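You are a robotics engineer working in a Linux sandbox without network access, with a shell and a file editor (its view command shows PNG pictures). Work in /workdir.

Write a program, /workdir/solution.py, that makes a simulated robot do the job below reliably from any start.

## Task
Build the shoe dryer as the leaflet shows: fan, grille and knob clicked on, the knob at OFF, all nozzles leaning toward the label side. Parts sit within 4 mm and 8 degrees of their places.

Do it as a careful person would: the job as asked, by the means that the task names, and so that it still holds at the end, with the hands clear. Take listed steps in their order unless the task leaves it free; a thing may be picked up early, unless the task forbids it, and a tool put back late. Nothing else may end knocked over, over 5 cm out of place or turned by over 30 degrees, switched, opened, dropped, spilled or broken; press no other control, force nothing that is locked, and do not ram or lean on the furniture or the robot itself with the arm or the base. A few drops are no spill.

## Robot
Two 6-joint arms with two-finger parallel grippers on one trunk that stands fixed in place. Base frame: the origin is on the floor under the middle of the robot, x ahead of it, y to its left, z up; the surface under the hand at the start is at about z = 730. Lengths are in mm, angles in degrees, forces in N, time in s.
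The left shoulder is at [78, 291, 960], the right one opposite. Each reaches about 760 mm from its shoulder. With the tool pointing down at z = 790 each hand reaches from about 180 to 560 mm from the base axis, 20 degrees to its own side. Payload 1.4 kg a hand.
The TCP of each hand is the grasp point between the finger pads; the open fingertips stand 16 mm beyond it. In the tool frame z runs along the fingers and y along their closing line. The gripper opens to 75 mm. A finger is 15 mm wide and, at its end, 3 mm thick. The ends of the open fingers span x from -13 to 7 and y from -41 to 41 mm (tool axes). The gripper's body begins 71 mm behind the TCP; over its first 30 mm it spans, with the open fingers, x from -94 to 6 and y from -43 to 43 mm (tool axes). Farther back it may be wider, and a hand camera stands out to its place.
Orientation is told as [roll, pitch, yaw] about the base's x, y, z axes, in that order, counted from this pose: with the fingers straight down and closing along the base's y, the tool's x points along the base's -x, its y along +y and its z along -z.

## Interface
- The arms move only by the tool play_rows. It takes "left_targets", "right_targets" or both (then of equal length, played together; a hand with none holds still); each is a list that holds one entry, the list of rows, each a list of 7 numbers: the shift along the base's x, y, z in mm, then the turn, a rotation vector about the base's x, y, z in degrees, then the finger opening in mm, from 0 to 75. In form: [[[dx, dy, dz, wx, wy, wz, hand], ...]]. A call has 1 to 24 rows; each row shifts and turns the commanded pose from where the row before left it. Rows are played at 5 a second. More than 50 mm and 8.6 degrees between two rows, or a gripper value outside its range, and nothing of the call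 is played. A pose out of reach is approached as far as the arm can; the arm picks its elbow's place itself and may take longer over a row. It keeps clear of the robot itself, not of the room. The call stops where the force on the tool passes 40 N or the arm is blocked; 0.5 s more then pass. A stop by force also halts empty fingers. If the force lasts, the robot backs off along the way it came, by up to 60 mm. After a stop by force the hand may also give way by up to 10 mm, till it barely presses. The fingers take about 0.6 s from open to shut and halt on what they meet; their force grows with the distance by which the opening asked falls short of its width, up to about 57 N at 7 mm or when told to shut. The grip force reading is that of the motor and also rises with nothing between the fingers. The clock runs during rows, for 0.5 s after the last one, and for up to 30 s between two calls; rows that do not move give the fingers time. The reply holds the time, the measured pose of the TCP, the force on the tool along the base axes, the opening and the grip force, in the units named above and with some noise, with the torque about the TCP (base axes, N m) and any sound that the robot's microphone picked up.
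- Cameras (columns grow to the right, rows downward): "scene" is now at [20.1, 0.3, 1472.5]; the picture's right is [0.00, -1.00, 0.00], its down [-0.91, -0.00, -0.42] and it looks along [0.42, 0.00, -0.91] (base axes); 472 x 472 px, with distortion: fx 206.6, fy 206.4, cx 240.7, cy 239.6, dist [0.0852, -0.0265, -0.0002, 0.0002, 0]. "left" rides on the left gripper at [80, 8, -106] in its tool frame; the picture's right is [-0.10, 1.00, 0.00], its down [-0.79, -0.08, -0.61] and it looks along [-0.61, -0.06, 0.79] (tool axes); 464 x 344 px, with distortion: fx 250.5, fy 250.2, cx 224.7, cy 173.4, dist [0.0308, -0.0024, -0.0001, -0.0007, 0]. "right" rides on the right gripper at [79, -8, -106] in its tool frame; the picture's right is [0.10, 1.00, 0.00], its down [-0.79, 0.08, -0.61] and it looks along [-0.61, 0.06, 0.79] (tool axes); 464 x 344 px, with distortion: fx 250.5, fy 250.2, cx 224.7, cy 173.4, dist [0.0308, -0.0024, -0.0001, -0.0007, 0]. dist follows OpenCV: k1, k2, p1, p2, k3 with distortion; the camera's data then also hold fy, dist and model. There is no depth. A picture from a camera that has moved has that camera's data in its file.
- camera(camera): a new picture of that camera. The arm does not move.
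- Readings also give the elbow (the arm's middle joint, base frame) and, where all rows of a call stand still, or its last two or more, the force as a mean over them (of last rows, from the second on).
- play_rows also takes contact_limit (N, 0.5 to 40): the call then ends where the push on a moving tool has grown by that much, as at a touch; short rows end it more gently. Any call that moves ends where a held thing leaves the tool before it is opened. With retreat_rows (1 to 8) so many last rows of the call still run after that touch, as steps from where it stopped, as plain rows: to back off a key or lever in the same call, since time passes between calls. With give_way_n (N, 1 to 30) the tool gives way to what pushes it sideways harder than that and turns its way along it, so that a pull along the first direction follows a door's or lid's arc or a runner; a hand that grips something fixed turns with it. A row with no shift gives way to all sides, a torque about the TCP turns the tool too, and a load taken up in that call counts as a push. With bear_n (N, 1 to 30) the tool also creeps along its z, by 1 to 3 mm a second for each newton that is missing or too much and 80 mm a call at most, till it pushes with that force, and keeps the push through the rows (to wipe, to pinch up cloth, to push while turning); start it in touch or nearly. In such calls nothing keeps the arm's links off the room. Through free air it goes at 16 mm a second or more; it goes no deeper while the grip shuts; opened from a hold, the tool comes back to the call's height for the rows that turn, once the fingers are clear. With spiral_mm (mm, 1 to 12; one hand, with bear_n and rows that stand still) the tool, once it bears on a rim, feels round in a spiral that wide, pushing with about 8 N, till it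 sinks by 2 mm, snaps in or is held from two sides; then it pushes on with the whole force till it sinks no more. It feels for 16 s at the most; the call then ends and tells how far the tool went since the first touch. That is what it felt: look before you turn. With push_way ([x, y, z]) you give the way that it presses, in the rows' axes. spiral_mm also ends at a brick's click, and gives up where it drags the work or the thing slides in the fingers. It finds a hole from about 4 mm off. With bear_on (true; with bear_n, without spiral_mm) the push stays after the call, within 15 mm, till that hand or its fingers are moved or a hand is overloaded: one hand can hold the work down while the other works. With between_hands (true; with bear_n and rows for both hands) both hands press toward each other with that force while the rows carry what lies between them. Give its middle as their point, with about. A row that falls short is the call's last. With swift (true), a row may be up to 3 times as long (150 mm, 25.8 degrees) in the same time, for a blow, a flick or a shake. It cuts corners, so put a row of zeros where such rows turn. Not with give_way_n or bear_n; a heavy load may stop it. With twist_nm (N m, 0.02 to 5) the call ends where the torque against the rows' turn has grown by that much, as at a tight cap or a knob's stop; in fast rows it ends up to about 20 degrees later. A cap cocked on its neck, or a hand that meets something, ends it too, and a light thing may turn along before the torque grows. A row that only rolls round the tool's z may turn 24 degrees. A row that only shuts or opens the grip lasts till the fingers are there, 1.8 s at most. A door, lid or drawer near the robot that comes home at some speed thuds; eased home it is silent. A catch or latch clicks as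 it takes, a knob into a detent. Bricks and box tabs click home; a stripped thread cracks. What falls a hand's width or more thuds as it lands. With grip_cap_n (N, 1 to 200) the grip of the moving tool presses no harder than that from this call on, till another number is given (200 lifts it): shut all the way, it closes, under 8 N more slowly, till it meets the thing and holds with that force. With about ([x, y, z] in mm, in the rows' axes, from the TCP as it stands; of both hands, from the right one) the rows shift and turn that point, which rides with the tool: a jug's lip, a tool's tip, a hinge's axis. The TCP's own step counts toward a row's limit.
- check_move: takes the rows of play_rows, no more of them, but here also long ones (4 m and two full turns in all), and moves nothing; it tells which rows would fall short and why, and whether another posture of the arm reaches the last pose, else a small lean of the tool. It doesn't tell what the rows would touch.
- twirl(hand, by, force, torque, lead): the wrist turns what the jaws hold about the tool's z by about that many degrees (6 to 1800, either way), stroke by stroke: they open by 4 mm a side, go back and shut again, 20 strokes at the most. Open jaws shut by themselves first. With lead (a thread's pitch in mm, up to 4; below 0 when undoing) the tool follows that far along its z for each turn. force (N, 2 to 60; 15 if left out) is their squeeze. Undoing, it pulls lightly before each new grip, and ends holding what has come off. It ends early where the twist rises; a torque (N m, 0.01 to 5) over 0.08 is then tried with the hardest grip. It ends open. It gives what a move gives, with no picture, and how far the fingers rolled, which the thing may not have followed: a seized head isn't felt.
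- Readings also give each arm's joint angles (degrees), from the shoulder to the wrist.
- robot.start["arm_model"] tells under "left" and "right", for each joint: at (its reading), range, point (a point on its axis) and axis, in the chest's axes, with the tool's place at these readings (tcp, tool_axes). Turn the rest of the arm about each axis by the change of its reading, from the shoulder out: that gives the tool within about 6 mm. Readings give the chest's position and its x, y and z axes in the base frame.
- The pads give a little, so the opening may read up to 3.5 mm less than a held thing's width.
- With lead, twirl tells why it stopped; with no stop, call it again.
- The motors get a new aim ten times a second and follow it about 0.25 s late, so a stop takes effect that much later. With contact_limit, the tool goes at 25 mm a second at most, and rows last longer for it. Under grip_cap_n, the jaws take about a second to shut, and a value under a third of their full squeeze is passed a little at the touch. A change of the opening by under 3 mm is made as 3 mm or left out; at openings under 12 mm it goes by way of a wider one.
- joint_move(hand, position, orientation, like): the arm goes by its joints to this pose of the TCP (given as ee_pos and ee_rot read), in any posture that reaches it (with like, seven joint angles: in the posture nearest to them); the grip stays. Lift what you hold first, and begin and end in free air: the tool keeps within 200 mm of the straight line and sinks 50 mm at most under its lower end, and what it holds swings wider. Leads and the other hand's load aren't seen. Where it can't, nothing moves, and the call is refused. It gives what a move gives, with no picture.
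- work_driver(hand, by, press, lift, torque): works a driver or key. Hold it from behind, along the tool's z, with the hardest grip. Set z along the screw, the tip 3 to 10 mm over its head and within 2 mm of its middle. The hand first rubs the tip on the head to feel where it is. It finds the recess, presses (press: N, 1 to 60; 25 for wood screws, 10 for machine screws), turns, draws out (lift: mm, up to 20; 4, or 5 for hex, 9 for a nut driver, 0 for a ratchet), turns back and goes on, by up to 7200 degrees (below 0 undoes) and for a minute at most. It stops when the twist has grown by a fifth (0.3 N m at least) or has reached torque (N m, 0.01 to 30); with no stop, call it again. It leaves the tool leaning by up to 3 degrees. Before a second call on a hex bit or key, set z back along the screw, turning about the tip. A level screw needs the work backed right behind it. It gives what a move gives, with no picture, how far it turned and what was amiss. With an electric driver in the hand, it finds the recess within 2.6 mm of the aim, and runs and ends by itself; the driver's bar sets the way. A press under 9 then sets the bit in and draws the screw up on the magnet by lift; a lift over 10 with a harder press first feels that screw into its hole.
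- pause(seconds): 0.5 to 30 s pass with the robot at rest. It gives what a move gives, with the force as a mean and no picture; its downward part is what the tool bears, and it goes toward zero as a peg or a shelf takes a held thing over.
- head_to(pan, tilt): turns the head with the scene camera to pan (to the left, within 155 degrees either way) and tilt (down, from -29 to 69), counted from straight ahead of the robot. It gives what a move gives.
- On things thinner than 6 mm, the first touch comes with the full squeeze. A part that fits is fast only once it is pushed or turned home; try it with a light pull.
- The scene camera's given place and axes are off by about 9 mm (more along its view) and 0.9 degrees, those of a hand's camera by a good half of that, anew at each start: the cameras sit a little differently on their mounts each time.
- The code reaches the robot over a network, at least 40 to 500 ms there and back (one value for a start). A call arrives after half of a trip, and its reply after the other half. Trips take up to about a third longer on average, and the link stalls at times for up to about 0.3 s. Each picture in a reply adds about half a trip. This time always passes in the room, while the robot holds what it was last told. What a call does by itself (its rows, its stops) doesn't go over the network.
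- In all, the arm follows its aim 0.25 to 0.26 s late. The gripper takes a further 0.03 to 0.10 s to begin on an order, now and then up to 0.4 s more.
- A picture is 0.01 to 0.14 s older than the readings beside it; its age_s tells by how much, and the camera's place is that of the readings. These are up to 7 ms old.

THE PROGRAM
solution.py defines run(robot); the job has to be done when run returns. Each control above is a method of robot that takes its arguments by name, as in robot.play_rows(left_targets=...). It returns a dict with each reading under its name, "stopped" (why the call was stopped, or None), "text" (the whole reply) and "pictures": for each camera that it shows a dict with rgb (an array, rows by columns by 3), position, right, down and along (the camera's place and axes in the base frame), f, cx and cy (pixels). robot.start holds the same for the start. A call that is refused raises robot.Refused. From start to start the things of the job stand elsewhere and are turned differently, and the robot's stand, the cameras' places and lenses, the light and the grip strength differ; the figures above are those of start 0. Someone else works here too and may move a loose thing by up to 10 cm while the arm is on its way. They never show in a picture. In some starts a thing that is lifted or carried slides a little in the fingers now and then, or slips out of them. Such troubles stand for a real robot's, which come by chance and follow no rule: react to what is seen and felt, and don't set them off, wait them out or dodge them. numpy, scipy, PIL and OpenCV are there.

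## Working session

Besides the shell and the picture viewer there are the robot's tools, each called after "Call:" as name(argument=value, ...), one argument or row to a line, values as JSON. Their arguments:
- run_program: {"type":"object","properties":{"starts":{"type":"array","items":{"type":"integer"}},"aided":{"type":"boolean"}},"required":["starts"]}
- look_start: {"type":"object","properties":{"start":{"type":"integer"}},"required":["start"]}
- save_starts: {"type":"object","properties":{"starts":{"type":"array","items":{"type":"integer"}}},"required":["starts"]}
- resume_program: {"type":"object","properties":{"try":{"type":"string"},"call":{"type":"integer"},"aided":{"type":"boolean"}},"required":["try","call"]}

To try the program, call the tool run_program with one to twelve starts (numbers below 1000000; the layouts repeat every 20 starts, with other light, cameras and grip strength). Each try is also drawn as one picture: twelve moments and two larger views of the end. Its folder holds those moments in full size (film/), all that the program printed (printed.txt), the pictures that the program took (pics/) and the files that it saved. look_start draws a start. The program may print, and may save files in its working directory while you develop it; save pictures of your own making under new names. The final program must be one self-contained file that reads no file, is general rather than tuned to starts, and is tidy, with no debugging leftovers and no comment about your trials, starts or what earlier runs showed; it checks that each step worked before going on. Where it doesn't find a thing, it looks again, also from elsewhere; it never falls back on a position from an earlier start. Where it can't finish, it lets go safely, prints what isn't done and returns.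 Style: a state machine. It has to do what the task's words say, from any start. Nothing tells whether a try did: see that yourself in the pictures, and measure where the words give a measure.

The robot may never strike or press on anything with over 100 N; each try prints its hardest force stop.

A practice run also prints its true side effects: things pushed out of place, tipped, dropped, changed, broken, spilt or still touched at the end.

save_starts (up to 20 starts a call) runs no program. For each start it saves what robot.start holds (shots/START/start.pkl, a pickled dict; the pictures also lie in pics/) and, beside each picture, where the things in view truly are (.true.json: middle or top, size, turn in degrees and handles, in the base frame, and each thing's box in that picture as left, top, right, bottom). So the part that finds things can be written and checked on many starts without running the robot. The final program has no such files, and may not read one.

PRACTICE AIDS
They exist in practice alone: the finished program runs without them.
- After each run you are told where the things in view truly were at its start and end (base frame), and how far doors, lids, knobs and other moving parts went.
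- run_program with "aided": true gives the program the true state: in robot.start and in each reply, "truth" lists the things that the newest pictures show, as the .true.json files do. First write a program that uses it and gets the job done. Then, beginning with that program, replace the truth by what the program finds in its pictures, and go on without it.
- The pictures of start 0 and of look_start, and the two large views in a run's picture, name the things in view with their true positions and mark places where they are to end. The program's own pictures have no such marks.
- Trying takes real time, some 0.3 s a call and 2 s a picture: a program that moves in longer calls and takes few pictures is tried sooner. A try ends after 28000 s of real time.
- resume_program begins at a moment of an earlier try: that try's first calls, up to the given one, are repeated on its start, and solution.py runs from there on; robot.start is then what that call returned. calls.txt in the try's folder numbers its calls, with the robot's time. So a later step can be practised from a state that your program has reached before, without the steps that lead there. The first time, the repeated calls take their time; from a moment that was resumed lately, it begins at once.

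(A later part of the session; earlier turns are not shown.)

```bash
cd /workdir; cat src/l_job.py; cat src/k_hands.py
```

```text
# ---------------------------------------------------------------- the state machine

State = enum.Enum("State", "CALIBRATE FIND CHOOSE PICK CARRY PUT_DOWN INSERT CHECK RECOVER INSPECT LET_GO WITHDRAW DONE")


class Job:
    """Each state is a method of the same name that returns the next state; a setback leads to RECOVER."""

    SETBACKS_PER_SEAT = 18
    SETBACKS_IN_ALL = 50
    SETBACKS_IN_ALL = int(open('/workdir/dev/setbacks.txt').read())  # DEV

    def __init__(self, robot):
        self.rng = np.random.default_rng(0)
        self.rig = Rig(robot.start)
        self.world = World(self.rig)
        self.arms = {side: Arm(robot, self.world, side, self.rng) for side in SIDE}
        self.eyes = Eyes(robot, self.world, self.arms, self.rng)
        self.hands = Hands(self.world, self.arms, self.eyes)
        self.refused = robot.Refused
        self.steps = leaflet_steps()
        self.seats = [seat for step in self.steps for seat in step]
        self.world.parts = [Part(kind) for kind in KINDS for seat in self.seats if seat.kind is kind]
        self.state, self.setbacks, self.calibrated, self.searches = State.CALIBRATE, 0, False, 0
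        self.seat = self.part = self.leg = None
        self.pictures, self.shunned = [], []

    def run(self):
        while self.state is not State.DONE:
            note(self)  # DEV
            try:
                self.state = getattr(self, self.state.name.lower())()
            except (Setback, self.refused) as setback:
                print(f"{self.state.name}: {setback}")
                self.setbacks += 1
                self.state = self.after_setback()
        for seat in self.seats:
            if seat.part is None:
                print(f"Not done: a {seat.kind.name} is not fitted.")

    def after_setback(self):
        if self.setbacks <= self.SETBACKS_IN_ALL:
            return self.state if self.state in (State.LET_GO, State.WITHDRAW) else State.RECOVER
        return State.LET_GO if self.setbacks <= self.SETBACKS_IN_ALL + 5 else State.DONE

    @property
    def busy_arm(self):
        return next((arm for arm in self.arms.values() if arm.held), None)

    def lost_parts(self):
        return [part for part in self.world.parts if part.T is None and not (self.busy_arm and self.busy_arm.held.part is part)]

    def park(self):
        for arm in self.arms.values():
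            arm.park()

    def overview(self):
        """With both arms out of the way, sees whether the base and the loose parts are where they were."""
        self.park()
        picture = self.eyes.shoot("scene")
        if self.eyes.learn(picture)["base"] is False:
            print('  base lost', picture.notes)  # DEV
            self.eyes.find_base(picture)
        self.eyes.miss_parts(picture)
        return picture

    def calibrate(self):
        self.park()
        picture, found = self.eyes.find_fixtures()
        if not (found["base"] and found["board"]):
            self.eyes.robot.head_to(pan=float(self.rng.uniform(-15, 15)), tilt=float(self.rng.uniform(55, 68)))
            raise Setback("the base and the board are not seen")
        self.pictures = []
        for side, arm in self.arms.items():
            arm.set_opening(FULL_OPENING)
            pictures = self.eyes.survey(side)
            arm.park()
            if len(pictures) < 4:
                raise Setback(f"the {side} camera is not calibrated")
            self.pictures += pictures
        self.eyes.review([*self.pictures, picture])
        self.calibrated = True
        return State.FIND

    def find(self):
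        """Looks from near at everything that could be a lost part; the hands keep high meanwhile."""
        self.world.unknown_below = self.rig.level + 150
        self.searches += 1
        rough = Search(self.eyes, [*self.pictures, self.overview()])
        for arm in self.arms.values():
            arm.set_opening(FULL_OPENING)
        lost = self.lost_parts()
        self.world.unknown_below = self.rig.level + 15 + 2 * max((part.kind.radius for part in lost), default=0)
        targets = [part.last_seen for part in lost if part.last_seen is not None]
        for colour in Search.COLOURS:
            count = sum(part.kind.colour == colour for part in lost)
            targets += list(rough.spots(colour, 55, count + min(count, 2)))
        if self.searches > 1:
            targets += list(self.rng.permutation(move(self.rig.place("board"), box((-400, -220, 220, 400), (-90, 80, 220), [20])))[:6])
        print('  targets', np.round(targets).astype(int).tolist(), file=LOG)  # DEV
        self.pictures = self.eyes.scan(np.reshape(targets, (-1, 3)))
        search = Search(self.eyes, [*self.pictures, self.overview()])
        dump(self, search.pictures)  # DEV
        for seat in self.seats:
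            self.find_in_seat(seat, search)
        for part in self.lost_parts():
            search.locate(part, 0.6 - 0.06 * self.searches)
            part.last_seen = None
            if part.kind is KNOB and part.T is not None:
                self.eyes.orient_knob(part, self.pictures)
        self.pictures = []
        if self.lost_parts() and self.searches < 3:
            return State.FIND
        self.world.unknown_below, self.searches = 0, 0
        return State.CHOOSE

    def find_in_seat(self, seat, search):
        """Sees whether a lost part is in a seat; unless it was pressed home there, it will be fitted anew."""
        part = next((part for part in self.lost_parts() if part.kind is seat.kind), None)
        if part and seat.part is None and seat.setbacks + seat.pressed:
            home = self.rig.place("base") @ seat.T
            quality, T = self.eyes.fit_loose(part.kind, home, search.pictures, resting=False)
            print('    in seat', part.kind.name, round(quality, 2), step_between(home, T).round(1), file=LOG)  # DEV
            if quality > 0.6 and part.kind.same(T, home, 9, 20):
                search.settle(part, with_line(T, search.pictures)[0] if part.kind is KNOB else T)
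                part.last_seen = None
                if seat.pressed:
                    self.accept(seat, part)

    def choose(self):
        """Chooses the next seat of the leaflet's present step, a part for it, and a grip."""
        self.leg = None
        self.overview()
        seats = next(([seat for seat in step if seat.part is None] for step in self.steps if not all(seat.part for seat in step)), [])
        if any(part.last_seen is not None for part in self.lost_parts()):
            raise Setback("a part is no longer where it was")
        if not seats:
            return State.INSPECT
        base, options = self.rig.place("base"), []
        for seat in seats:
            loose = [part for part in self.world.parts if part.kind is seat.kind and part.T is not None and part.fitted is None]
            alike = [other for other in seats if other.kind is seat.kind]
            loose.sort(key=lambda part: part.centre[1])
            alike.sort(key=lambda other: (base @ other.T)[1, 3])
            crossed = [len(loose) > 1 and rank != alike.index(seat) for rank in range(len(loose))]
            options += [(seat.setbacks // 3 + cross - (base @ seat.T)[0, 3] / 1000, seat, part) for part, cross in zip(loose, crossed)]
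        for _, seat, part in sorted(options, key=lambda option: option[0]):
            if seat.setbacks < self.SETBACKS_PER_SEAT:
                self.leg = next_leg(self.world, part, base @ seat.T, seat.depth, None, self.shunned)
                print('  ', seat.kind.name, CHAINS)  # DEV
                if self.leg:
                    self.seat, self.part = seat, part
                    return State.PICK
        for part in {part for _, _, part in options}:
            part.lose()
        self.setbacks += 10
        return State.FIND if self.setbacks < self.SETBACKS_IN_ALL else State.LET_GO

    def pick(self):
        self.hands.pick(self.part, self.leg)
        return State.CARRY

    def carry(self):
        """Decides, for the grip as it really is, whether the part goes home or is first put down."""
        arm, seat = self.busy_arm, self.seat
        leg = next_leg(self.world, self.part, self.rig.place("base") @ seat.T, seat.depth, arm.held, self.shunned)
        print('   carry', CHAINS, file=LOG)  # DEV
        if leg is None or seat.setbacks >= self.SETBACKS_PER_SEAT or not seat.ready:
            self.hands.abandon(arm)
            raise Setback(f"there is no way on with the {self.part.kind.name} in this grip")
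        self.leg = leg
        return State.INSERT if self.leg.final else State.PUT_DOWN

    def put_down(self):
        self.seat.setbacks += 1
        self.hands.put_down(self.busy_arm, self.leg.target)
        return State.CHOOSE

    def insert(self):
        self.hands.insert(self.busy_arm, self.seat, self.leg.target)
        return State.CHECK

    def check(self):
        """Sees whether the part has stayed in its seat; in doubt, looks again from farther off."""
        part, seat, arm = self.part, self.seat, self.arms[self.leg.side]
        there = self.look_at_seat(arm, 1, 1, 2, 2, 2, 2) or seat.kind is FAN
        if not (there and self.accept(seat, part)):
            part.T = part.kind.spun_like(self.leg.target, part.T)
            if arm.go_view(part.centre, (200, 300), lambda postures, _: norm(postures - arm.joints), (30, 60), [part, "base"]):
                there = self.look_at_seat(arm, 2, 2, 3, 2, 2, 3)
            if not there:
                part.lose()
                raise Setback(f"the {part.kind.name} has not stayed in its seat")
            if not self.accept(seat, part):
                raise Setback(f"the {part.kind.name} does not sit right")
        self.shunned = []
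        return State.CHOOSE

    def look_at_seat(self, arm, *doubt):
        picture = self.eyes.shoot(arm.side)
        self.eyes.learn(picture, ["base"])
        return self.eyes.refit(picture, self.part, *doubt)

    def accept(self, seat, part):
        """Counts a part as fitted if its pose is near enough to its seat."""
        seen = inv(self.rig.place("base")) @ part.T
        ideal = part.kind.spun_like(part.kind.nearest_twin(seat.T, seen), seen)
        shift = norm((move(seen, part.kind.centre) - move(ideal, part.kind.centre)) * (1, 1, 0.75))
        turn = norm(step_between(ideal, seen)[3:])
        print('   seated', part.kind.name, (move(seen, part.kind.centre) - move(ideal, part.kind.centre)).round(1), step_between(ideal, seen)[3:].round(1))  # DEV
        if shift < 3.8 and turn < 6 and seat.ready:
            seat.part, part.seat, part.fitted = part, seat, ideal
            self.world.carry_fitted()
        return part.seat is not None

    def recover(self):
        if not self.calibrated:
            return State.CALIBRATE
        if self.leg:
            self.seat.setbacks += 1
            self.shunned.append((self.leg.side, (self.leg.target if self.busy_arm else self.leg.source) @ self.leg.grip))
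        if self.busy_arm:
            self.hands.check_hold(self.busy_arm, *JOLTED)
            return State.CARRY
        self.leg = None
        if any(part.last_seen is not None for part in self.lost_parts()):
            return State.FIND
        return State.CHOOSE

    def inspect(self):
        """Looks the dryer over from both sides; a part that is seen to be out of its seat is fitted again."""
        middle = move(self.rig.place("base"), (0, 0, 120))
        shown = [seat for seat in self.seats if seat.kind not in (FAN, FILTER)]
        faults = collections.Counter()
        for side, arm in self.arms.items():
            arm.set_opening(FULL_OPENING)
            if arm.go_view(middle, (280, 420), lambda postures, _: norm(postures - arm.joints), (30, 60), ["base", *self.world.parts]):
                picture = self.eyes.shoot(side)
                self.eyes.learn(picture, ["base"])
                for seat in shown:
                    seen, share = coverage(picture, seat.kind, seat.part.T, self.eyes.screens(picture, [seat.part]))
                    print('    inspect', seat.kind.name, round(seen, 2), round(share, 2), file=LOG)  # DEV
                    faults[seat] += (seen > 0.5) * (1 if share < 0.5 else -1)
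            arm.park()
        for seat in shown:
            if faults[seat] > 0:
                seat.part.lose()
        if not all(seat.part for seat in shown):
            raise Setback("a part has left its seat")
        return State.LET_GO

    def let_go(self):
        arm = self.busy_arm
        if arm:
            self.hands.check_hold(arm, *JOLTED)
            self.hands.abandon(arm)
        return State.WITHDRAW

    def withdraw(self):
        self.park()
        return State.DONE


def run(robot):
    robot = Counted(robot)  # DEV
    if resumed(robot): return  # DEV
    Job(robot).run()
# ---------------------------------------------------------------- handling parts

# Where to aim in successive tries, in mm along the camera's view and across it.
SEARCH_PATTERN = [(0, 0), (1.7, 0), (-1.7, 0), (0, 1.6), (0, -1.6)]
# For the grille: the heading of its low side from the camera's view, and how far it is set off that way.
HOOKS = [(0, 1.8), (180, 1.8), (90, 1.8), (270, 1.8), (0, 2.8), (180, 2.8), (45, 1.0), (225, 1.0)]
HOOK_TILT = 6.5
# How far a part may have moved in the fingers, along and about the tool's axes.
STEADY = (0.45, 0.25, 0.45, 0.8, 1.3, 0.8)
JOLTED = (1.5, 0.4, 1.5, 2, 5, 2)


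class Hands:
    """Picks parts up, puts them down and fits them."""

    def __init__(self, world, arms, eyes):
        self.world, self.rig, self.arms, self.eyes = world, world.rig, arms, eyes

    def _sight(self, arm, part, *doubt):
        picture = self.eyes.shoot(arm.side)
        self.eyes.learn(picture)
        if not self.eyes.refit(picture, part, *doubt):
            self.world.refuted.append((part.kind, part.T))
            part.lose()
            raise Setback(f"the {part.kind.name} is not where it was")
        return picture

    def pick(self, part, leg):
        arm = self.arms[leg.side]
        part.T = leg.source
        arm.set_opening(leg.width + leg.gap, grip_cap_n=float(leg.squeeze))
        arm.travel(part.T @ leg.grip @ BACK_OFF)
        tilt = 5 if part.kind.nearest_rest(part.T)[1] > 3 else 1.5
        self.eyes.miss_parts(self._sight(arm, part, 3, 3, 1.2, tilt, tilt, 4))
        if part.T is None or any(other.T is None and other.last_seen is not None for other in self.world.parts):
            raise Setback("something has been moved")
        grip = part.kind.spun_like(part.T, leg.source, True) @ leg.grip
        try:
            arm.creep(grip @ pose(p=(0, 0, -34)), grip[:3, 2], within=1.5)
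            arm.creep(grip @ pose(p=(0, 0, -1)), grip[:3, 2], stride=8, touch=4)
            self._sight(arm, part, 1.5, 1.5, 0.8, 1, 1, 1.5)
            print('    before', step_between(arm.tool, grip).round(1), file=LOG)  # DEV
            arm.set_opening(0, rows=6)
            print('    width', arm.width, round(leg.width, 1), step_between(arm.tool, grip).round(1), file=LOG)  # DEV
            if abs(arm.width + 1 - leg.width) > 4:
                part.lose()
                raise Setback(f"the fingers did not close on the {part.kind.name}")
        except Setback:
            arm.set_opening(leg.width + leg.gap, rows=4)
            arm.creep(arm.tool @ BACK_OFF, -grip[:3, 2], stride=10, within=3)
            raise
        T = inv(arm.tool) @ part.T
        middle = move(inv(arm.tool) @ part.kind.spun_like(part.T, leg.source, True) @ leg.grip, (0, 0, 9))
        arm.held = Hold(arm.side, part, shifted(T, -middle * [0, 1, 0]), arm.width, leg.gap)
        rolls = abs(part.T[2, 2]) < 0.85 or leg.gap < PICK_GAP
        part.T = None
        arm.creep(shifted(arm.tool, LIFT * UP), UP, stride=7, within=3)
        self.check_hold(arm, 1.2, 0.4, 1.2, 2.5, 3, 2.5, spin=8.0 * rolls)
        arm.held.first = arm.held.T

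    def check_hold(self, arm, *doubt, spin=0.0):
        """Makes sure by feel and sight that the part is still in the hand; returns the picture."""
        hold = arm.held
        if arm.width < 0.5 * hold.width:
            self._lose(arm)
            raise Setback(f"the {hold.part.kind.name} has slipped out")
        picture = self.eyes.see_hold(arm, *doubt, spin=spin)
        if picture is None:
            self.abandon(arm)
            raise Setback(f"the {hold.part.kind.name} cannot be made out in the fingers")
        return picture

    def _lose(self, arm):
        hold, arm.held = arm.held, None
        hold.part.last_seen = move(arm.tool @ hold.T, hold.part.kind.centre)
        hold.part.last_seen[2] = self.world.ground(hold.part.last_seen[None])[0] + 10
        arm.set_opening(hold.width + 1 + RELEASE_GAP, rows=4)

    def abandon(self, arm):
        """Lowers a part that is badly held onto a free spot of the board till it touches, and lets go."""
        hold, world = arm.held, self.world
        centre, tilted = move(hold.T, hold.part.kind.centre), pose(arm.tool[:3, :3])
        spots = free_spots(world, world.solids(), 20) + (hold.part.kind.radius + LIFT) * UP
        tools = (pose(p=spots)[:, None] @ SPINS @ tilted @ pose(p=-centre)).reshape(-1, 4, 4)
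        room = np.minimum(*(self.rig.reach(arm.side, shifted(tools, -drop * UP))[1] for drop in (0, hold.part.kind.radius + LIFT)))
        tools = tools[room > 3]
        gaps = world.clearance(arm.side, shifted(tools, -LIFT * UP), arm.width, world.solids(["board"]), hold.spheres())
        for tool in tools[np.argsort(-gaps)][:8]:
            with contextlib.suppress(NoWay):
                arm.travel(tool)
                break
        arm.creep(shifted(arm.tool, -220 * UP), touch=220, within=3)
        self._lose(arm)
        arm.creep(shifted(arm.tool @ BACK_OFF, LIFT * UP), UP, within=3)

    def _within_reach(self, arm, goal):
        """Refuses a tool pose that the arm cannot take freely with its present grip."""
        gap = self.world.clearance(arm.side, goal[None], arm.width + RELEASE_GAP, self.world.solids())[0]
        if self.rig.reach(arm.side, goal)[1] < 0.5 or gap < -2.5:
            raise Setback("the part has shifted too far in the fingers")

    def release(self, arm, gap=RELEASE_GAP):
        """Lets go and backs off; the part is then taken to lie where it was held."""
        hold, tool = arm.held, arm.tool
        hold.part.T, arm.held = tool @ hold.T, None
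        arm.set_opening(hold.width + 1 + gap, rows=4)
        arm.creep(tool @ BACK_OFF, -tool[:3, 2], within=3)
        return hold.part

    def put_down(self, arm, target):
        """Sets the held part down on the board; a nozzle that is to stand comes down on its heel."""
        hold = arm.held
        top_heavy = hold.part.kind.colour == "orange" and target[2, 2] > 0.99
        target = target @ pose(rx(-2.5 * top_heavy))
        arm.travel(shifted(target, LIFT * UP) @ inv(hold.T))
        self.eyes.learn(self.check_hold(arm, *STEADY), more=[self._held_screen(arm)])
        goal, point = hold.part.kind.spun_like(target, arm.tool @ hold.T) @ inv(hold.T), move(hold.T, hold.part.kind.centre)
        self._within_reach(arm, goal)
        arm.creep(shifted(goal, 9 * UP), point=point, within=1.5)
        plunge = Plunge(arm, goal, point)
        plunge.steer(6)
        plunge.sink(4)
        if top_heavy:
            self._settle(arm, plunge)
        else:
            plunge.push(1.5)
        part = self.release(arm, hold.gap)
        part.T = self.world.grounded(part.kind, part.kind.nearest_rest(part.T)[0])
        self._sight(arm, part, 3, 3, 1.5, 4, 4, 4)

    @staticmethod
    def _settle(arm, plunge):
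        """Lets a top-heavy part come to stand flat, by sliding loosened fingers some way down it."""
        plunge.push(3)
        touch, load = plunge.height, 3
        arm.set_opening(0, rows=4, grip_cap_n=1.5)
        print('      loosened', arm.width, arm.reply[arm.side + '_finger_force'], plunge.offset.round(1), file=LOG)  # DEV
        while load < 12 and plunge.height > touch - 6:
            before = plunge.height
            if plunge.order(before - 2, -load * UP):
                break
            load += 1.5 * (plunge.height > before - 1)
        plunge.push(1)
        arm.held.T = inv(arm.tool) @ shifted(arm.tool @ arm.held.T, (touch - plunge.height) * UP)

    def _held_screen(self, arm):
        return arm.held.part.kind.meshes[0], inv(self.rig.mount[arm.side]) @ arm.held.T

    def _seen_goal(self, arm, seat, twin, picture):
        """The tool's pose at which the held part is home, as one picture of its hand shows the seat."""
        base, screen, back = self.rig.place("base"), self._held_screen(arm), inv(picture.T)
        views = [(picture, back, [screen, *self.eyes.screens(picture, ["base", "board"])], 0.01)]
        fit = Fit(views, FIXTURES["base"].meshes, base, spread_in_room(base, seat.T[:3, 3], 2, 2, 2, 0.7, 0.7, 0.7))
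        print('    seen', fit.count, round(fit.quality, 2), step_between(base @ seat.T, fit.T @ seat.T).round(1), file=LOG)  # DEV
        base = fit.T if fit.quality > 0.45 and fit.count > 30 else base
        home, items = base @ seat.T @ twin, []
        if seat.kind.colour == "orange":
            tube, mouth = seat.under.part, move(home, SPIGOT * UP)
            upright, views = base @ tube.fitted, [(picture, back, [screen, *self.eyes.screens(picture, [tube])], 0.01)]
            fit = Fit(views, tube.kind.meshes, upright, spread_in_room(upright, tube.kind.centre, 1.2, 1.2, 0.6, 1, 1, 1))
            print('    tube', fit.count, round(fit.quality, 2), (move(fit.T @ inv(upright), mouth) - mouth).round(1), file=LOG)  # DEV
            items = [(tube.kind.meshes, back @ fit.T)]  # DEV
            if fit.quality > 0.4:
                home = shifted(home, move(fit.T @ inv(upright), mouth) - mouth)
        show(picture, [(seat.kind.meshes, screen[1]), (FIXTURES["base"].meshes, back @ base), *items], 'hover')  # DEV
        return seat.kind.spun_like(home, arm.tool @ arm.held.T) @ inv(arm.held.T)

    def _hover(self, arm, seat, twin):
        """Brings the held part over its seat, seeing both anew on the way; returns the tool's pose at which it is home."""
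        for _ in range(4):
            picture, point = self.check_hold(arm, *STEADY), arm.held.T[:3, 3]
            screen = self._held_screen(arm)
            if self.eyes.learn(picture, ["base"], [screen])["base"] is False:
                self.rig.loosen("base", 6)
                if self.eyes.learn(picture, ["base"], [screen])["base"] is False:
                    raise Setback("the base is not where it was")
            print('    base', getattr(picture, 'notes', None), file=LOG)  # DEV
            self.eyes.miss_parts(picture, [screen], loose=False)
            if not seat.ready:
                raise Setback(f"the {seat.under.kind.name} has left its seat")
            goal = self._seen_goal(arm, seat, twin, picture)
            self._within_reach(arm, goal)
            offset = move(arm.tool, point) - move(goal, point)
            if norm(offset * LEVEL) < 7 and norm(step_between(goal, arm.tool)[3:]) < 4:
                break
            arm.creep(shifted(goal, max(offset[2] - 4, seat.depth + 10) * UP), point=point, within=2)
        return goal

    def _approach(self, arm, seat, twin, goal, entry, over):
        """Lowers the part, set to an entry pose beside its goal, till it touches. Some way over each catch, pictures correct its line."""
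        point, first = arm.held.T[:3, 3], seat.catches[0] + over
        arm.creep(shifted(entry, max(first + 4, seat.depth + 7) * UP), point=point, stride=8, within=1.2)
        plunge, aside = Plunge(arm, entry, point), move(entry, point) - move(goal, point)
        for catch in seat.catches:
            for _ in range(5):
                plunge.steer(catch + over)
                seen = self._seen_goal(arm, seat, twin, self.eyes.shoot(arm.side))
                plunge.shift_goal(move(seen, point) + aside - move(plunge.goal, point))
                print('    servo', plunge.offset.round(1), file=LOG)  # DEV
                if norm(plunge.offset * LEVEL) < 0.7:
                    break
        plunge.sink(seat.catches[-1] + over - 1.5)
        return plunge

    def _enter(self, arm, seat, twin, goal, aside):
        """Lowers the part straight into its seat; if it rests on the rim, stirs it, and turns an oval one to and fro."""
        plunge = self._approach(arm, seat, twin, goal, shifted(goal, aside), 4.5)
        plunge.push(3)
        plunge.push(5)
        for sideways in (0, 1.0, 1.4):
            if plunge.height > seat.inside and not plunge.clicked:
                plunge.centre()
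                if sideways:
                    plunge.stir(sideways)
                plunge.push(5)
        for turn in (5, -10, 15, -20) if len(seat.kind.alike) < len(SPINS) else ():
            if seat.inside < plunge.height < seat.catches[-1] - 1.5 and norm(plunge.offset * LEVEL) < 3.5:
                plunge.turn_goal(turn)
                plunge.push(7)
        return plunge

    @staticmethod
    def _tilted(arm, goal, way, offset):
        """The tool's pose at which a cap is set off along a way, with that side low."""
        middle = move(goal, arm.held.T[:3, 3])
        return pose(rotm(np.cross(UP, way) * HOOK_TILT), middle + offset * way) @ pose(p=-middle) @ goal

    def _hook(self, arm, seat, twin, goal, way, offset):
        """Tilts a cap, hooks its low side over the rim, draws it against the rim and levels it."""
        tilted = self._tilted(arm, goal, way, offset)
        plunge = self._approach(arm, seat, twin, goal, tilted, 7)
        goal = shifted(goal, (plunge.goal - tilted)[:3, 3])
        plunge.goal = shifted(plunge.goal, -offset * way)
        plunge.push(2, -3 * way)
        plunge.push(3, -4 * way)
        plunge.goal = shifted(goal, plunge.offset * LEVEL - plunge.trim)
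        plunge.push(3, -2.5 * way)
        plunge.push(5)
        return plunge

    @staticmethod
    def _press_home(seat, plunge, slack):
        """Pushes on a part that has found its way in; tells whether it has clicked, or else come down to within the slack."""
        height = plunge.height
        if height > seat.inside and not plunge.clicked:
            return False
        for load in range(9, 34, 4) if seat.clicks else () if seat.kind is FILTER else (8, 11, 14, 18):
            if plunge.clicked or plunge.push(load) or plunge.arm.force[2] > 33:
                break
            height = plunge.height + 0.14 * (load - 5)
            if not seat.clicks and height < 1.5 and load > 10:
                break
        return plunge.clicked if seat.clicks else height < min(slack, seat.inside + 0.7)

    def insert(self, arm, seat, target):
        """Fits the held part into its seat and lets go of it."""
        twin, slack = inv(self.rig.place("base") @ seat.T) @ target, 3.5
        arm.travel(shifted(target, (seat.depth + LIFT) * UP) @ inv(arm.held.T))
        goal = self._hover(arm, seat, twin)
        for first, second in HOOKS if seat.kind is GRILLE else SEARCH_PATTERN:
            view = rz(heading(goal[:3, :3] @ (arm.held.T - self.rig.mount[arm.side])[:3, 3]))
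            if seat.kind is GRILLE:
                way = view @ rz(first)[:, 0]
                if self.rig.reach(arm.side, shifted(self._tilted(arm, goal, way, second), np.outer((0, 25), UP)))[1].min() < 0.5:
                    continue
                plunge = self._hook(arm, seat, twin, goal, way, second)
            else:
                plunge = self._enter(arm, seat, twin, goal, view @ (first, second, 0))
            home = self._press_home(seat, plunge, slack)
            print('   try', (first, second), home, plunge.offset.round(1), plunge.load)  # DEV
            slack += 3.5 * (plunge.height < seat.inside)
            plunge.ease()
            self.rig.loosen("base", 0.7)
            if home or not plunge.rise(seat.depth + (16 if seat.kind is GRILLE else 8)):
                seat.pressed = True
                return self.release(arm)
            goal = self._hover(arm, seat, twin)
        arm.creep(shifted(arm.tool, 15 * UP), UP, within=3)
        raise Setback(f"the {seat.kind.name} does not go in")
```

```bash
cd /workdir; cat src/d_vision.py
```

```text
# ---------------------------------------------------------------- pictures and shape fitting

VENT_SLOT = cv2.getStructuringElement(cv2.MORPH_ELLIPSE, (9, 9))


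def ramp(value, low, high):
    return np.clip((value - low) / (high - low), 0, 1)


class Picture:
    """One camera picture with its lens model, its pose T and the pixels that the robot covers."""

    def __init__(self, camera, data, opening=None):
        self.camera, self.opening = camera, opening
        self.raw = np.asarray(data["rgb"])[..., :3]
        self.image = cv2.GaussianBlur(self.raw.astype(np.float32), (0, 0), 0.7)
        self.height, self.width = self.raw.shape[:2]
        self.focal = np.array([data["f"], data.get("fy", data["f"])], float)
        self.middle = np.array([data["cx"], data["cy"]], float)
        self.lens = np.array(data.get("dist", np.zeros(5)), float)
        u, _, v = np.linalg.svd(np.c_[data["right"], data["down"], data["along"]])
        self.told = self.T = pose(u @ v, data["position"])
        self.blind = np.zeros((self.height, self.width), np.uint8)
        self.tones, self.bright, self.joints = {}, None, None

    def pixel(self, points):
        """Projects points given in the camera's frame."""
        flat = points[..., :2] / np.maximum(points[..., 2:], 1.0)
        x, y = flat[..., 0], flat[..., 1]
        k1, k2, p1, p2 = self.lens[:4]
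        r = np.minimum(x * x + y * y, 2.6)
        gain = 1 + k1 * r + k2 * r * r
        bent = np.stack([x * gain + 2 * p1 * x * y + p2 * (r + 2 * x * x),
                         y * gain + p1 * (r + 2 * y * y) + 2 * p2 * x * y], -1)
        return bent * self.focal + self.middle

    def project(self, points):
        return self.pixel(move(inv(self.T), points))

    def on_level(self, uv, z):
        """Where the rays through pixels meet the level plane at height z."""
        uv = np.asarray(uv, float)
        ray = np.concatenate([(uv - self.middle) / self.focal, np.ones(uv.shape[:-1] + (1,))], -1) * 100
        for _ in range(6):
            ray[..., :2] += (uv - self.pixel(ray)) / self.focal * 90
        ray = ray @ self.T[:3, :3].T
        return self.T[:3, 3] + ray * ((z - self.T[2, 3]) / np.minimum(ray[..., 2:], -1.0))

    @staticmethod
    def sample(image, uv):
        return cv2.remap(image, uv.astype(np.float32), None, cv2.INTER_LINEAR, borderMode=cv2.BORDER_REPLICATE)

    def sees(self, uv, border=2):
        inside = ((uv > border) & (uv < [self.width - 1 - border, self.height - 1 - border])).all(-1)
        index = np.round(uv * inside[..., None]).astype(int)
        return inside & (self.blind[index[..., 1], index[..., 0]] == 0)

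    def cover(self, T, pieces, grow=0):
        """Mask of convex pieces whose frame has the pose T in the camera."""
        mask = np.zeros_like(self.blind)
        for piece in pieces:
            points = move(T, piece)
            points = points[points[:, 2] > 5]
            if len(points) > 2:
                uv = np.clip(self.pixel(points), -4000, 4000)
                cv2.fillConvexPoly(mask, cv2.convexHull(np.round(uv * 8).astype(np.int32)), 1, shift=3)
        return cv2.dilate(mask, np.ones((2 * grow + 1,) * 2, np.uint8)) if grow else mask

    def cover_beads(self, centres, radii):
        """Mask of spheres in the room."""
        mask, centres = np.zeros_like(self.blind), move(inv(self.T), centres)
        for centre, radius in zip(centres, radii):
            if centre[2] > radius / 2 and norm(centre[:2]) < 1.7 * centre[2] + 2 * radius:
                rim = unit(oval(1, 1, 0, count=12) @ turn_onto(UP, centre).T) * radius + centre
                mask |= self.cover(np.eye(4), [rim])
        return mask

    def white_at(self, points):
        """The colour of the brighter pixels among those that show these points."""
        uv = self.project(points)
        colours = self.sample(self.image, uv[None])[0][self.sees(uv)]
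        return np.median(colours[colours[:, 1] >= np.percentile(colours[:, 1], 60)], 0)

    def shade(self, white):
        """Works out how much each pixel is like each colour of the job."""
        light = np.log((self.image + 4) / (white + 4)).astype(np.float32)
        red, blue = light[..., 0] - light[..., 1], light[..., 2] - light[..., 1]
        bright, warm = np.exp(light[..., 1]), red - blue
        tint = warm * ramp(bright, 0.02, 0.33)
        neutral, orange = ramp(tint, 0.25, 0.08) * ramp(tint, -0.55, -0.3), ramp(red, 0.36, 0.56)
        self.bright = bright
        if self.camera in SIDE:
            orange = cv2.morphologyEx(orange, cv2.MORPH_CLOSE, VENT_SLOT)
        self.tones = {"white": neutral * ramp(bright, 0.45, 0.75), "dark": neutral * ramp(bright, 0.95, 0.65),
                      "orange": orange, "blue": ramp(warm, -0.3, -0.7),
                      "wood": ramp(-blue - red, -0.02, 0.1) * ramp(warm, 0.2, 0.35) * (1 - orange)}

    def find_edges(self, uv, normals, rim, reach, colour):
        """Offset along each normal to the likeliest edge, and that edge's strength."""
        offsets = np.arange(-np.ceil(reach) - 2, np.ceil(reach) + 2.1, 0.5)
        line = uv[:, None] + normals[:, None] * offsets[:, None]
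        along = (normals[:, ::-1] * [1, -1])[:, None]
        colours = sum(self.sample(self.image, line + k * along) for k in (-1, 0, 1)) / 3
        slope = norm(colours[:, 2:] - colours[:, :-2])
        before, here, after = slope[:, 2:-4], slope[:, 3:-3], slope[:, 4:-2]
        offsets = offsets[4:-4]
        score = (here >= before) & (here > after) & self.sees(line[:, 4:-4])
        score = score * np.sqrt(here) * np.exp(-0.5 * (offsets / (0.6 * reach)) ** 2)
        fitting = np.ones_like(score)
        if colour in self.tones:
            tone = self.sample(self.tones[colour], line)
            fitting = np.where(rim[:, None], ramp(tone[:, :-8] - tone[:, 8:], -0.1, 0.3), 1)
        rows, best = np.arange(len(uv)), (score * fitting).argmax(1)
        before, here, after = before[rows, best], here[rows, best], after[rows, best]
        offset = offsets[best] + 0.25 * (before - after) / np.minimum(before - 2 * here + after, -1e-3)
        return offset, here * fitting[rows, best] * (score[rows, best] > 0)


class Match:
    """The edges of meshes, posed at T in a picture's camera, paired with edges of the picture.

    A rough match also uses the edges that a mesh only sketches.
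    """

    def __init__(self, picture, meshes, T, reach, others=(), select=None, spacing=3.0, rough=False):
        self.picture = picture
        eye, rows = inv(T)[:3, 3], []
        for mesh in meshes:
            points, normals, rim = mesh.outline(eye, spacing / picture.focal[0])
            in_camera = move(T, points)
            uv = picture.pixel(in_camera)
            use = picture.sees(uv) & (in_camera[:, 2] > 20)
            if mesh.true_at is not None and not rough:
                use &= mesh.true_at(points)
            if select is not None:
                use &= select(points, rim)
            for other, place in [*others, *((m, T) for m in meshes if m is not mesh)]:
                back = inv(place)
                use[use] = ~other.hides(back[:3, 3], move(back, in_camera[use]))
            self.last = mesh.last[0][use], mesh.last[1][use]  # DEV
            if use.any():
                uv, rim = uv[use], rim[use]
                across = unit(picture.pixel(move(T, points[use] + 0.3 * normals[use])) - uv)
                offset, strength = picture.find_edges(uv, across, rim, reach, mesh.colour)
                rows.append(np.c_[points[use], across, uv + across * offset[:, None], ramp(strength, 3, 13), rim])
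        table = np.vstack(rows) if rows else np.zeros((0, 9))
        self.points, self.across, self.found = table[:, :3], table[:, 3:5], table[:, 5:7]
        self.weight, self.rim = table[:, 7], table[:, 8] > 0

    def miss(self, T, swell=0.0):
        """Pixels by which the edges lie beyond the picture's, with the silhouette swollen by so many."""
        return dot(self.across, self.picture.pixel(move(T, self.points)) - self.found) + swell * self.rim

    def slopes(self, T):
        """How each miss changes with a small twist of the meshes' frame."""
        points = move(T, self.points)
        pull = self.across * self.picture.focal / points[:, 2:]
        pull = np.c_[pull, -dot(pull, points[:, :2]) / points[:, 2]] @ T[:3, :3]
        return np.c_[pull, np.radians(np.cross(self.points, pull))]

    def hits(self, T, swell=0.0):
        """How well each silhouette point lies on an edge of the picture."""
        return (ramp(self.weight, 0, 0.3) * (abs(self.miss(T, swell)) < 1))[self.rim]

    def merits(self, T, swell, mesh):
        """For each point, how far it speaks for the pose or against it, and its share among points that crowd together.

        A point on an edge speaks for it. One off an edge speaks against it, the more so where the
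        outer silhouette has the wrong colour inside, or the mesh's own colour outside.
        """
        if not len(self.points):
            return np.zeros(0), np.zeros(0)
        uv, eye = self.picture.pixel(move(T, self.points)), inv(T)[:3, 3]
        beside = np.c_[self.across, np.zeros(len(uv))] @ T[:3, :3] * norm(self.points - eye)[:, None] * 2.5 / self.picture.focal[0]
        outer = self.rim & ~mesh.hides(eye, eye + 3 * (self.points + beside - eye))
        inside, outside = self.picture.sample(self.picture.tones[mesh.colour], uv + np.multiply.outer((-2.5, 2.5), self.across))
        hits = ramp(self.weight, 0, 0.3) * ramp(abs(self.miss(T, swell)), 1.3, 0.6)
        against = np.where(outer, 0.5 + 1.2 * (1 - inside) + 0.7 * outside * (mesh.colour != "dark"), 0.3)
        return hits - (1 - hits) * against, 1 / np.exp(-0.5 * (norm(uv[:, None] - uv) / 1.2) ** 2).sum(1)


class Fit:
    """Refines the pose of meshes against the edges of one or more views.

    A view is (picture, pose of the outer frame in its camera, other meshes posed in that camera,
    slack), where slack is how far that camera's place may be off. Blur may also swell or shrink
    each silhouette a little. The doubt is a covariance of twists of the meshes' own frame about
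    the prior pose.
    """

    SWELL = 0.4

    def __init__(self, views, meshes, start, doubt, reaches=(6, 4, 3, 2, 2), prior=None, **options):
        self.T, prior = start, start if prior is None else prior
        stiffness = np.linalg.inv(doubt)
        slips = np.zeros((len(views), 4))
        for reach in reaches:
            matches = [Match(picture, meshes, shifted(frame @ self.T, slip[:3]), reach, others, **options)
                       for (picture, frame, others, _), slip in zip(views, slips)]
            for sharpen in (3, 5, 8):
                self._improve(views, matches, slips, max(0.4, reach / sharpen), prior, stiffness)
        self.matches = [(match, shifted(view[1] @ self.T, slip[:3]), slip[3]) for view, match, slip in zip(views, matches, slips)]
        self.hits = np.concatenate([match.hits(T, swell) for match, T, swell in self.matches])
        self.count, self.quality = len(self.hits), self.hits.sum() / max(len(self.hits), 1)
        self.doubt = np.linalg.inv(self.information + stiffness)

    def merit(self, mesh):
        """How many edge points of a mesh speak for the pose more than against it, and how many there are."""
        merits, shares = np.hstack([match.merits(T, swell, mesh) for match, T, swell in self.matches])
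        return merits @ shares, shares.sum()

    def _improve(self, views, matches, slips, sigma, prior, stiffness):
        self.information, gradient, couplings = np.zeros((6, 6)), np.zeros(6), []
        for (_, frame, _, slack), match, slip in zip(views, matches, slips):
            T, tight = shifted(frame @ self.T, slip[:3]), np.array([slack, slack, slack, self.SWELL]) ** -2
            miss, slopes = match.miss(T, slip[3]), match.slopes(T)
            weight = match.weight / (1 + (miss / sigma) ** 2) ** 1.5 / (2 * sigma) ** 2
            slopes = np.c_[slopes, slopes[:, :3] @ T[:3, :3].T, match.rim]
            H, g = slopes.T @ (slopes * weight[:, None]), slopes.T @ (weight * miss)
            give = np.linalg.inv(H[6:, 6:] + np.diag(tight))
            own = give @ (g[6:] + slip * tight)
            self.information += H[:6, :6] - H[:6, 6:] @ give @ H[6:, :6]
            gradient += g[:6] - H[:6, 6:] @ own
            couplings.append((own, give @ H[6:, :6]))
        step = -np.linalg.solve(self.information + stiffness, gradient + stiffness @ untwist(inv(prior) @ self.T))
        self.T = self.T @ twist(step)
        for slip, (own, coupling) in zip(slips, couplings):
            slip -= own + coupling @ step


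def spread(*sigmas):
    return np.diag(np.array(sigmas, float) ** 2)


def spread_about(point, *sigmas):
    """Covariance of twists whose turns go about a point."""
    lever = np.eye(6)
    lever[:3, 3:] = np.radians(np.cross(point, np.eye(3)).T)
    return lever @ spread(*sigmas) @ lever.T


def spread_in_room(T, point, *sigmas):
    """Covariance of twists of a frame at T, from shifts and turns about a point along the outer axes."""
    turn, lever = np.kron(np.eye(2), T[:3, :3].T), np.eye(6)
    lever[:3, 3:] = np.radians(np.cross(point, np.eye(3)).T)
    return lever @ turn @ spread(*sigmas) @ turn.T @ lever.T


def outline_scores(picture, meshes, T, poses, blur=2.5):
    """For poses near T: how steeply each mesh's colour falls off across its silhouette."""
    scores = []
    for mesh in meshes:
        points, normals, rim = mesh.outline(inv(T)[:3, 3], 7 / picture.focal[0])
        use = rim & (move(T, points)[:, 2] > 20)
        points, normals = points[use], normals[use]
        if len(points):
            across = unit(picture.pixel(move(T, points + 0.3 * normals)) - picture.pixel(move(T, points)))
            tone = cv2.GaussianBlur(picture.tones[mesh.colour], (0, 0), blur)
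            slope = np.dstack([cv2.Sobel(tone, cv2.CV_32F, 1, 0), cv2.Sobel(tone, cv2.CV_32F, 0, 1)]) * blur / 8
            slope[picture.blind > 0] = 0
            found = cv2.remap(slope, picture.pixel(move(poses, points)).astype(np.float32), None, cv2.INTER_LINEAR)
            scores.append(np.tanh(-dot(found, across) / 0.12).sum(1))
    return sum(scores, np.zeros(len(poses)))


def search_pose(picture, meshes, T, doubt, rng, rounds=3, count=1500):
    """The pose about T, within the doubt, whose silhouette suits the picture best."""
    best, scale = np.zeros((1, 6)), 1.0
    for _ in range(rounds):
        noise = rng.multivariate_normal(np.zeros(6), doubt, count, method="eigh")
        tries = np.vstack([best, best[rng.integers(len(best), size=count)] + scale * noise])
        scores = outline_scores(picture, meshes, T, T @ twist(tries), 1.5 + 2.5 * scale)
        best, scale = tries[np.argsort(-scores)[:12]], scale * 0.4
    return T @ twist(best[0])
```

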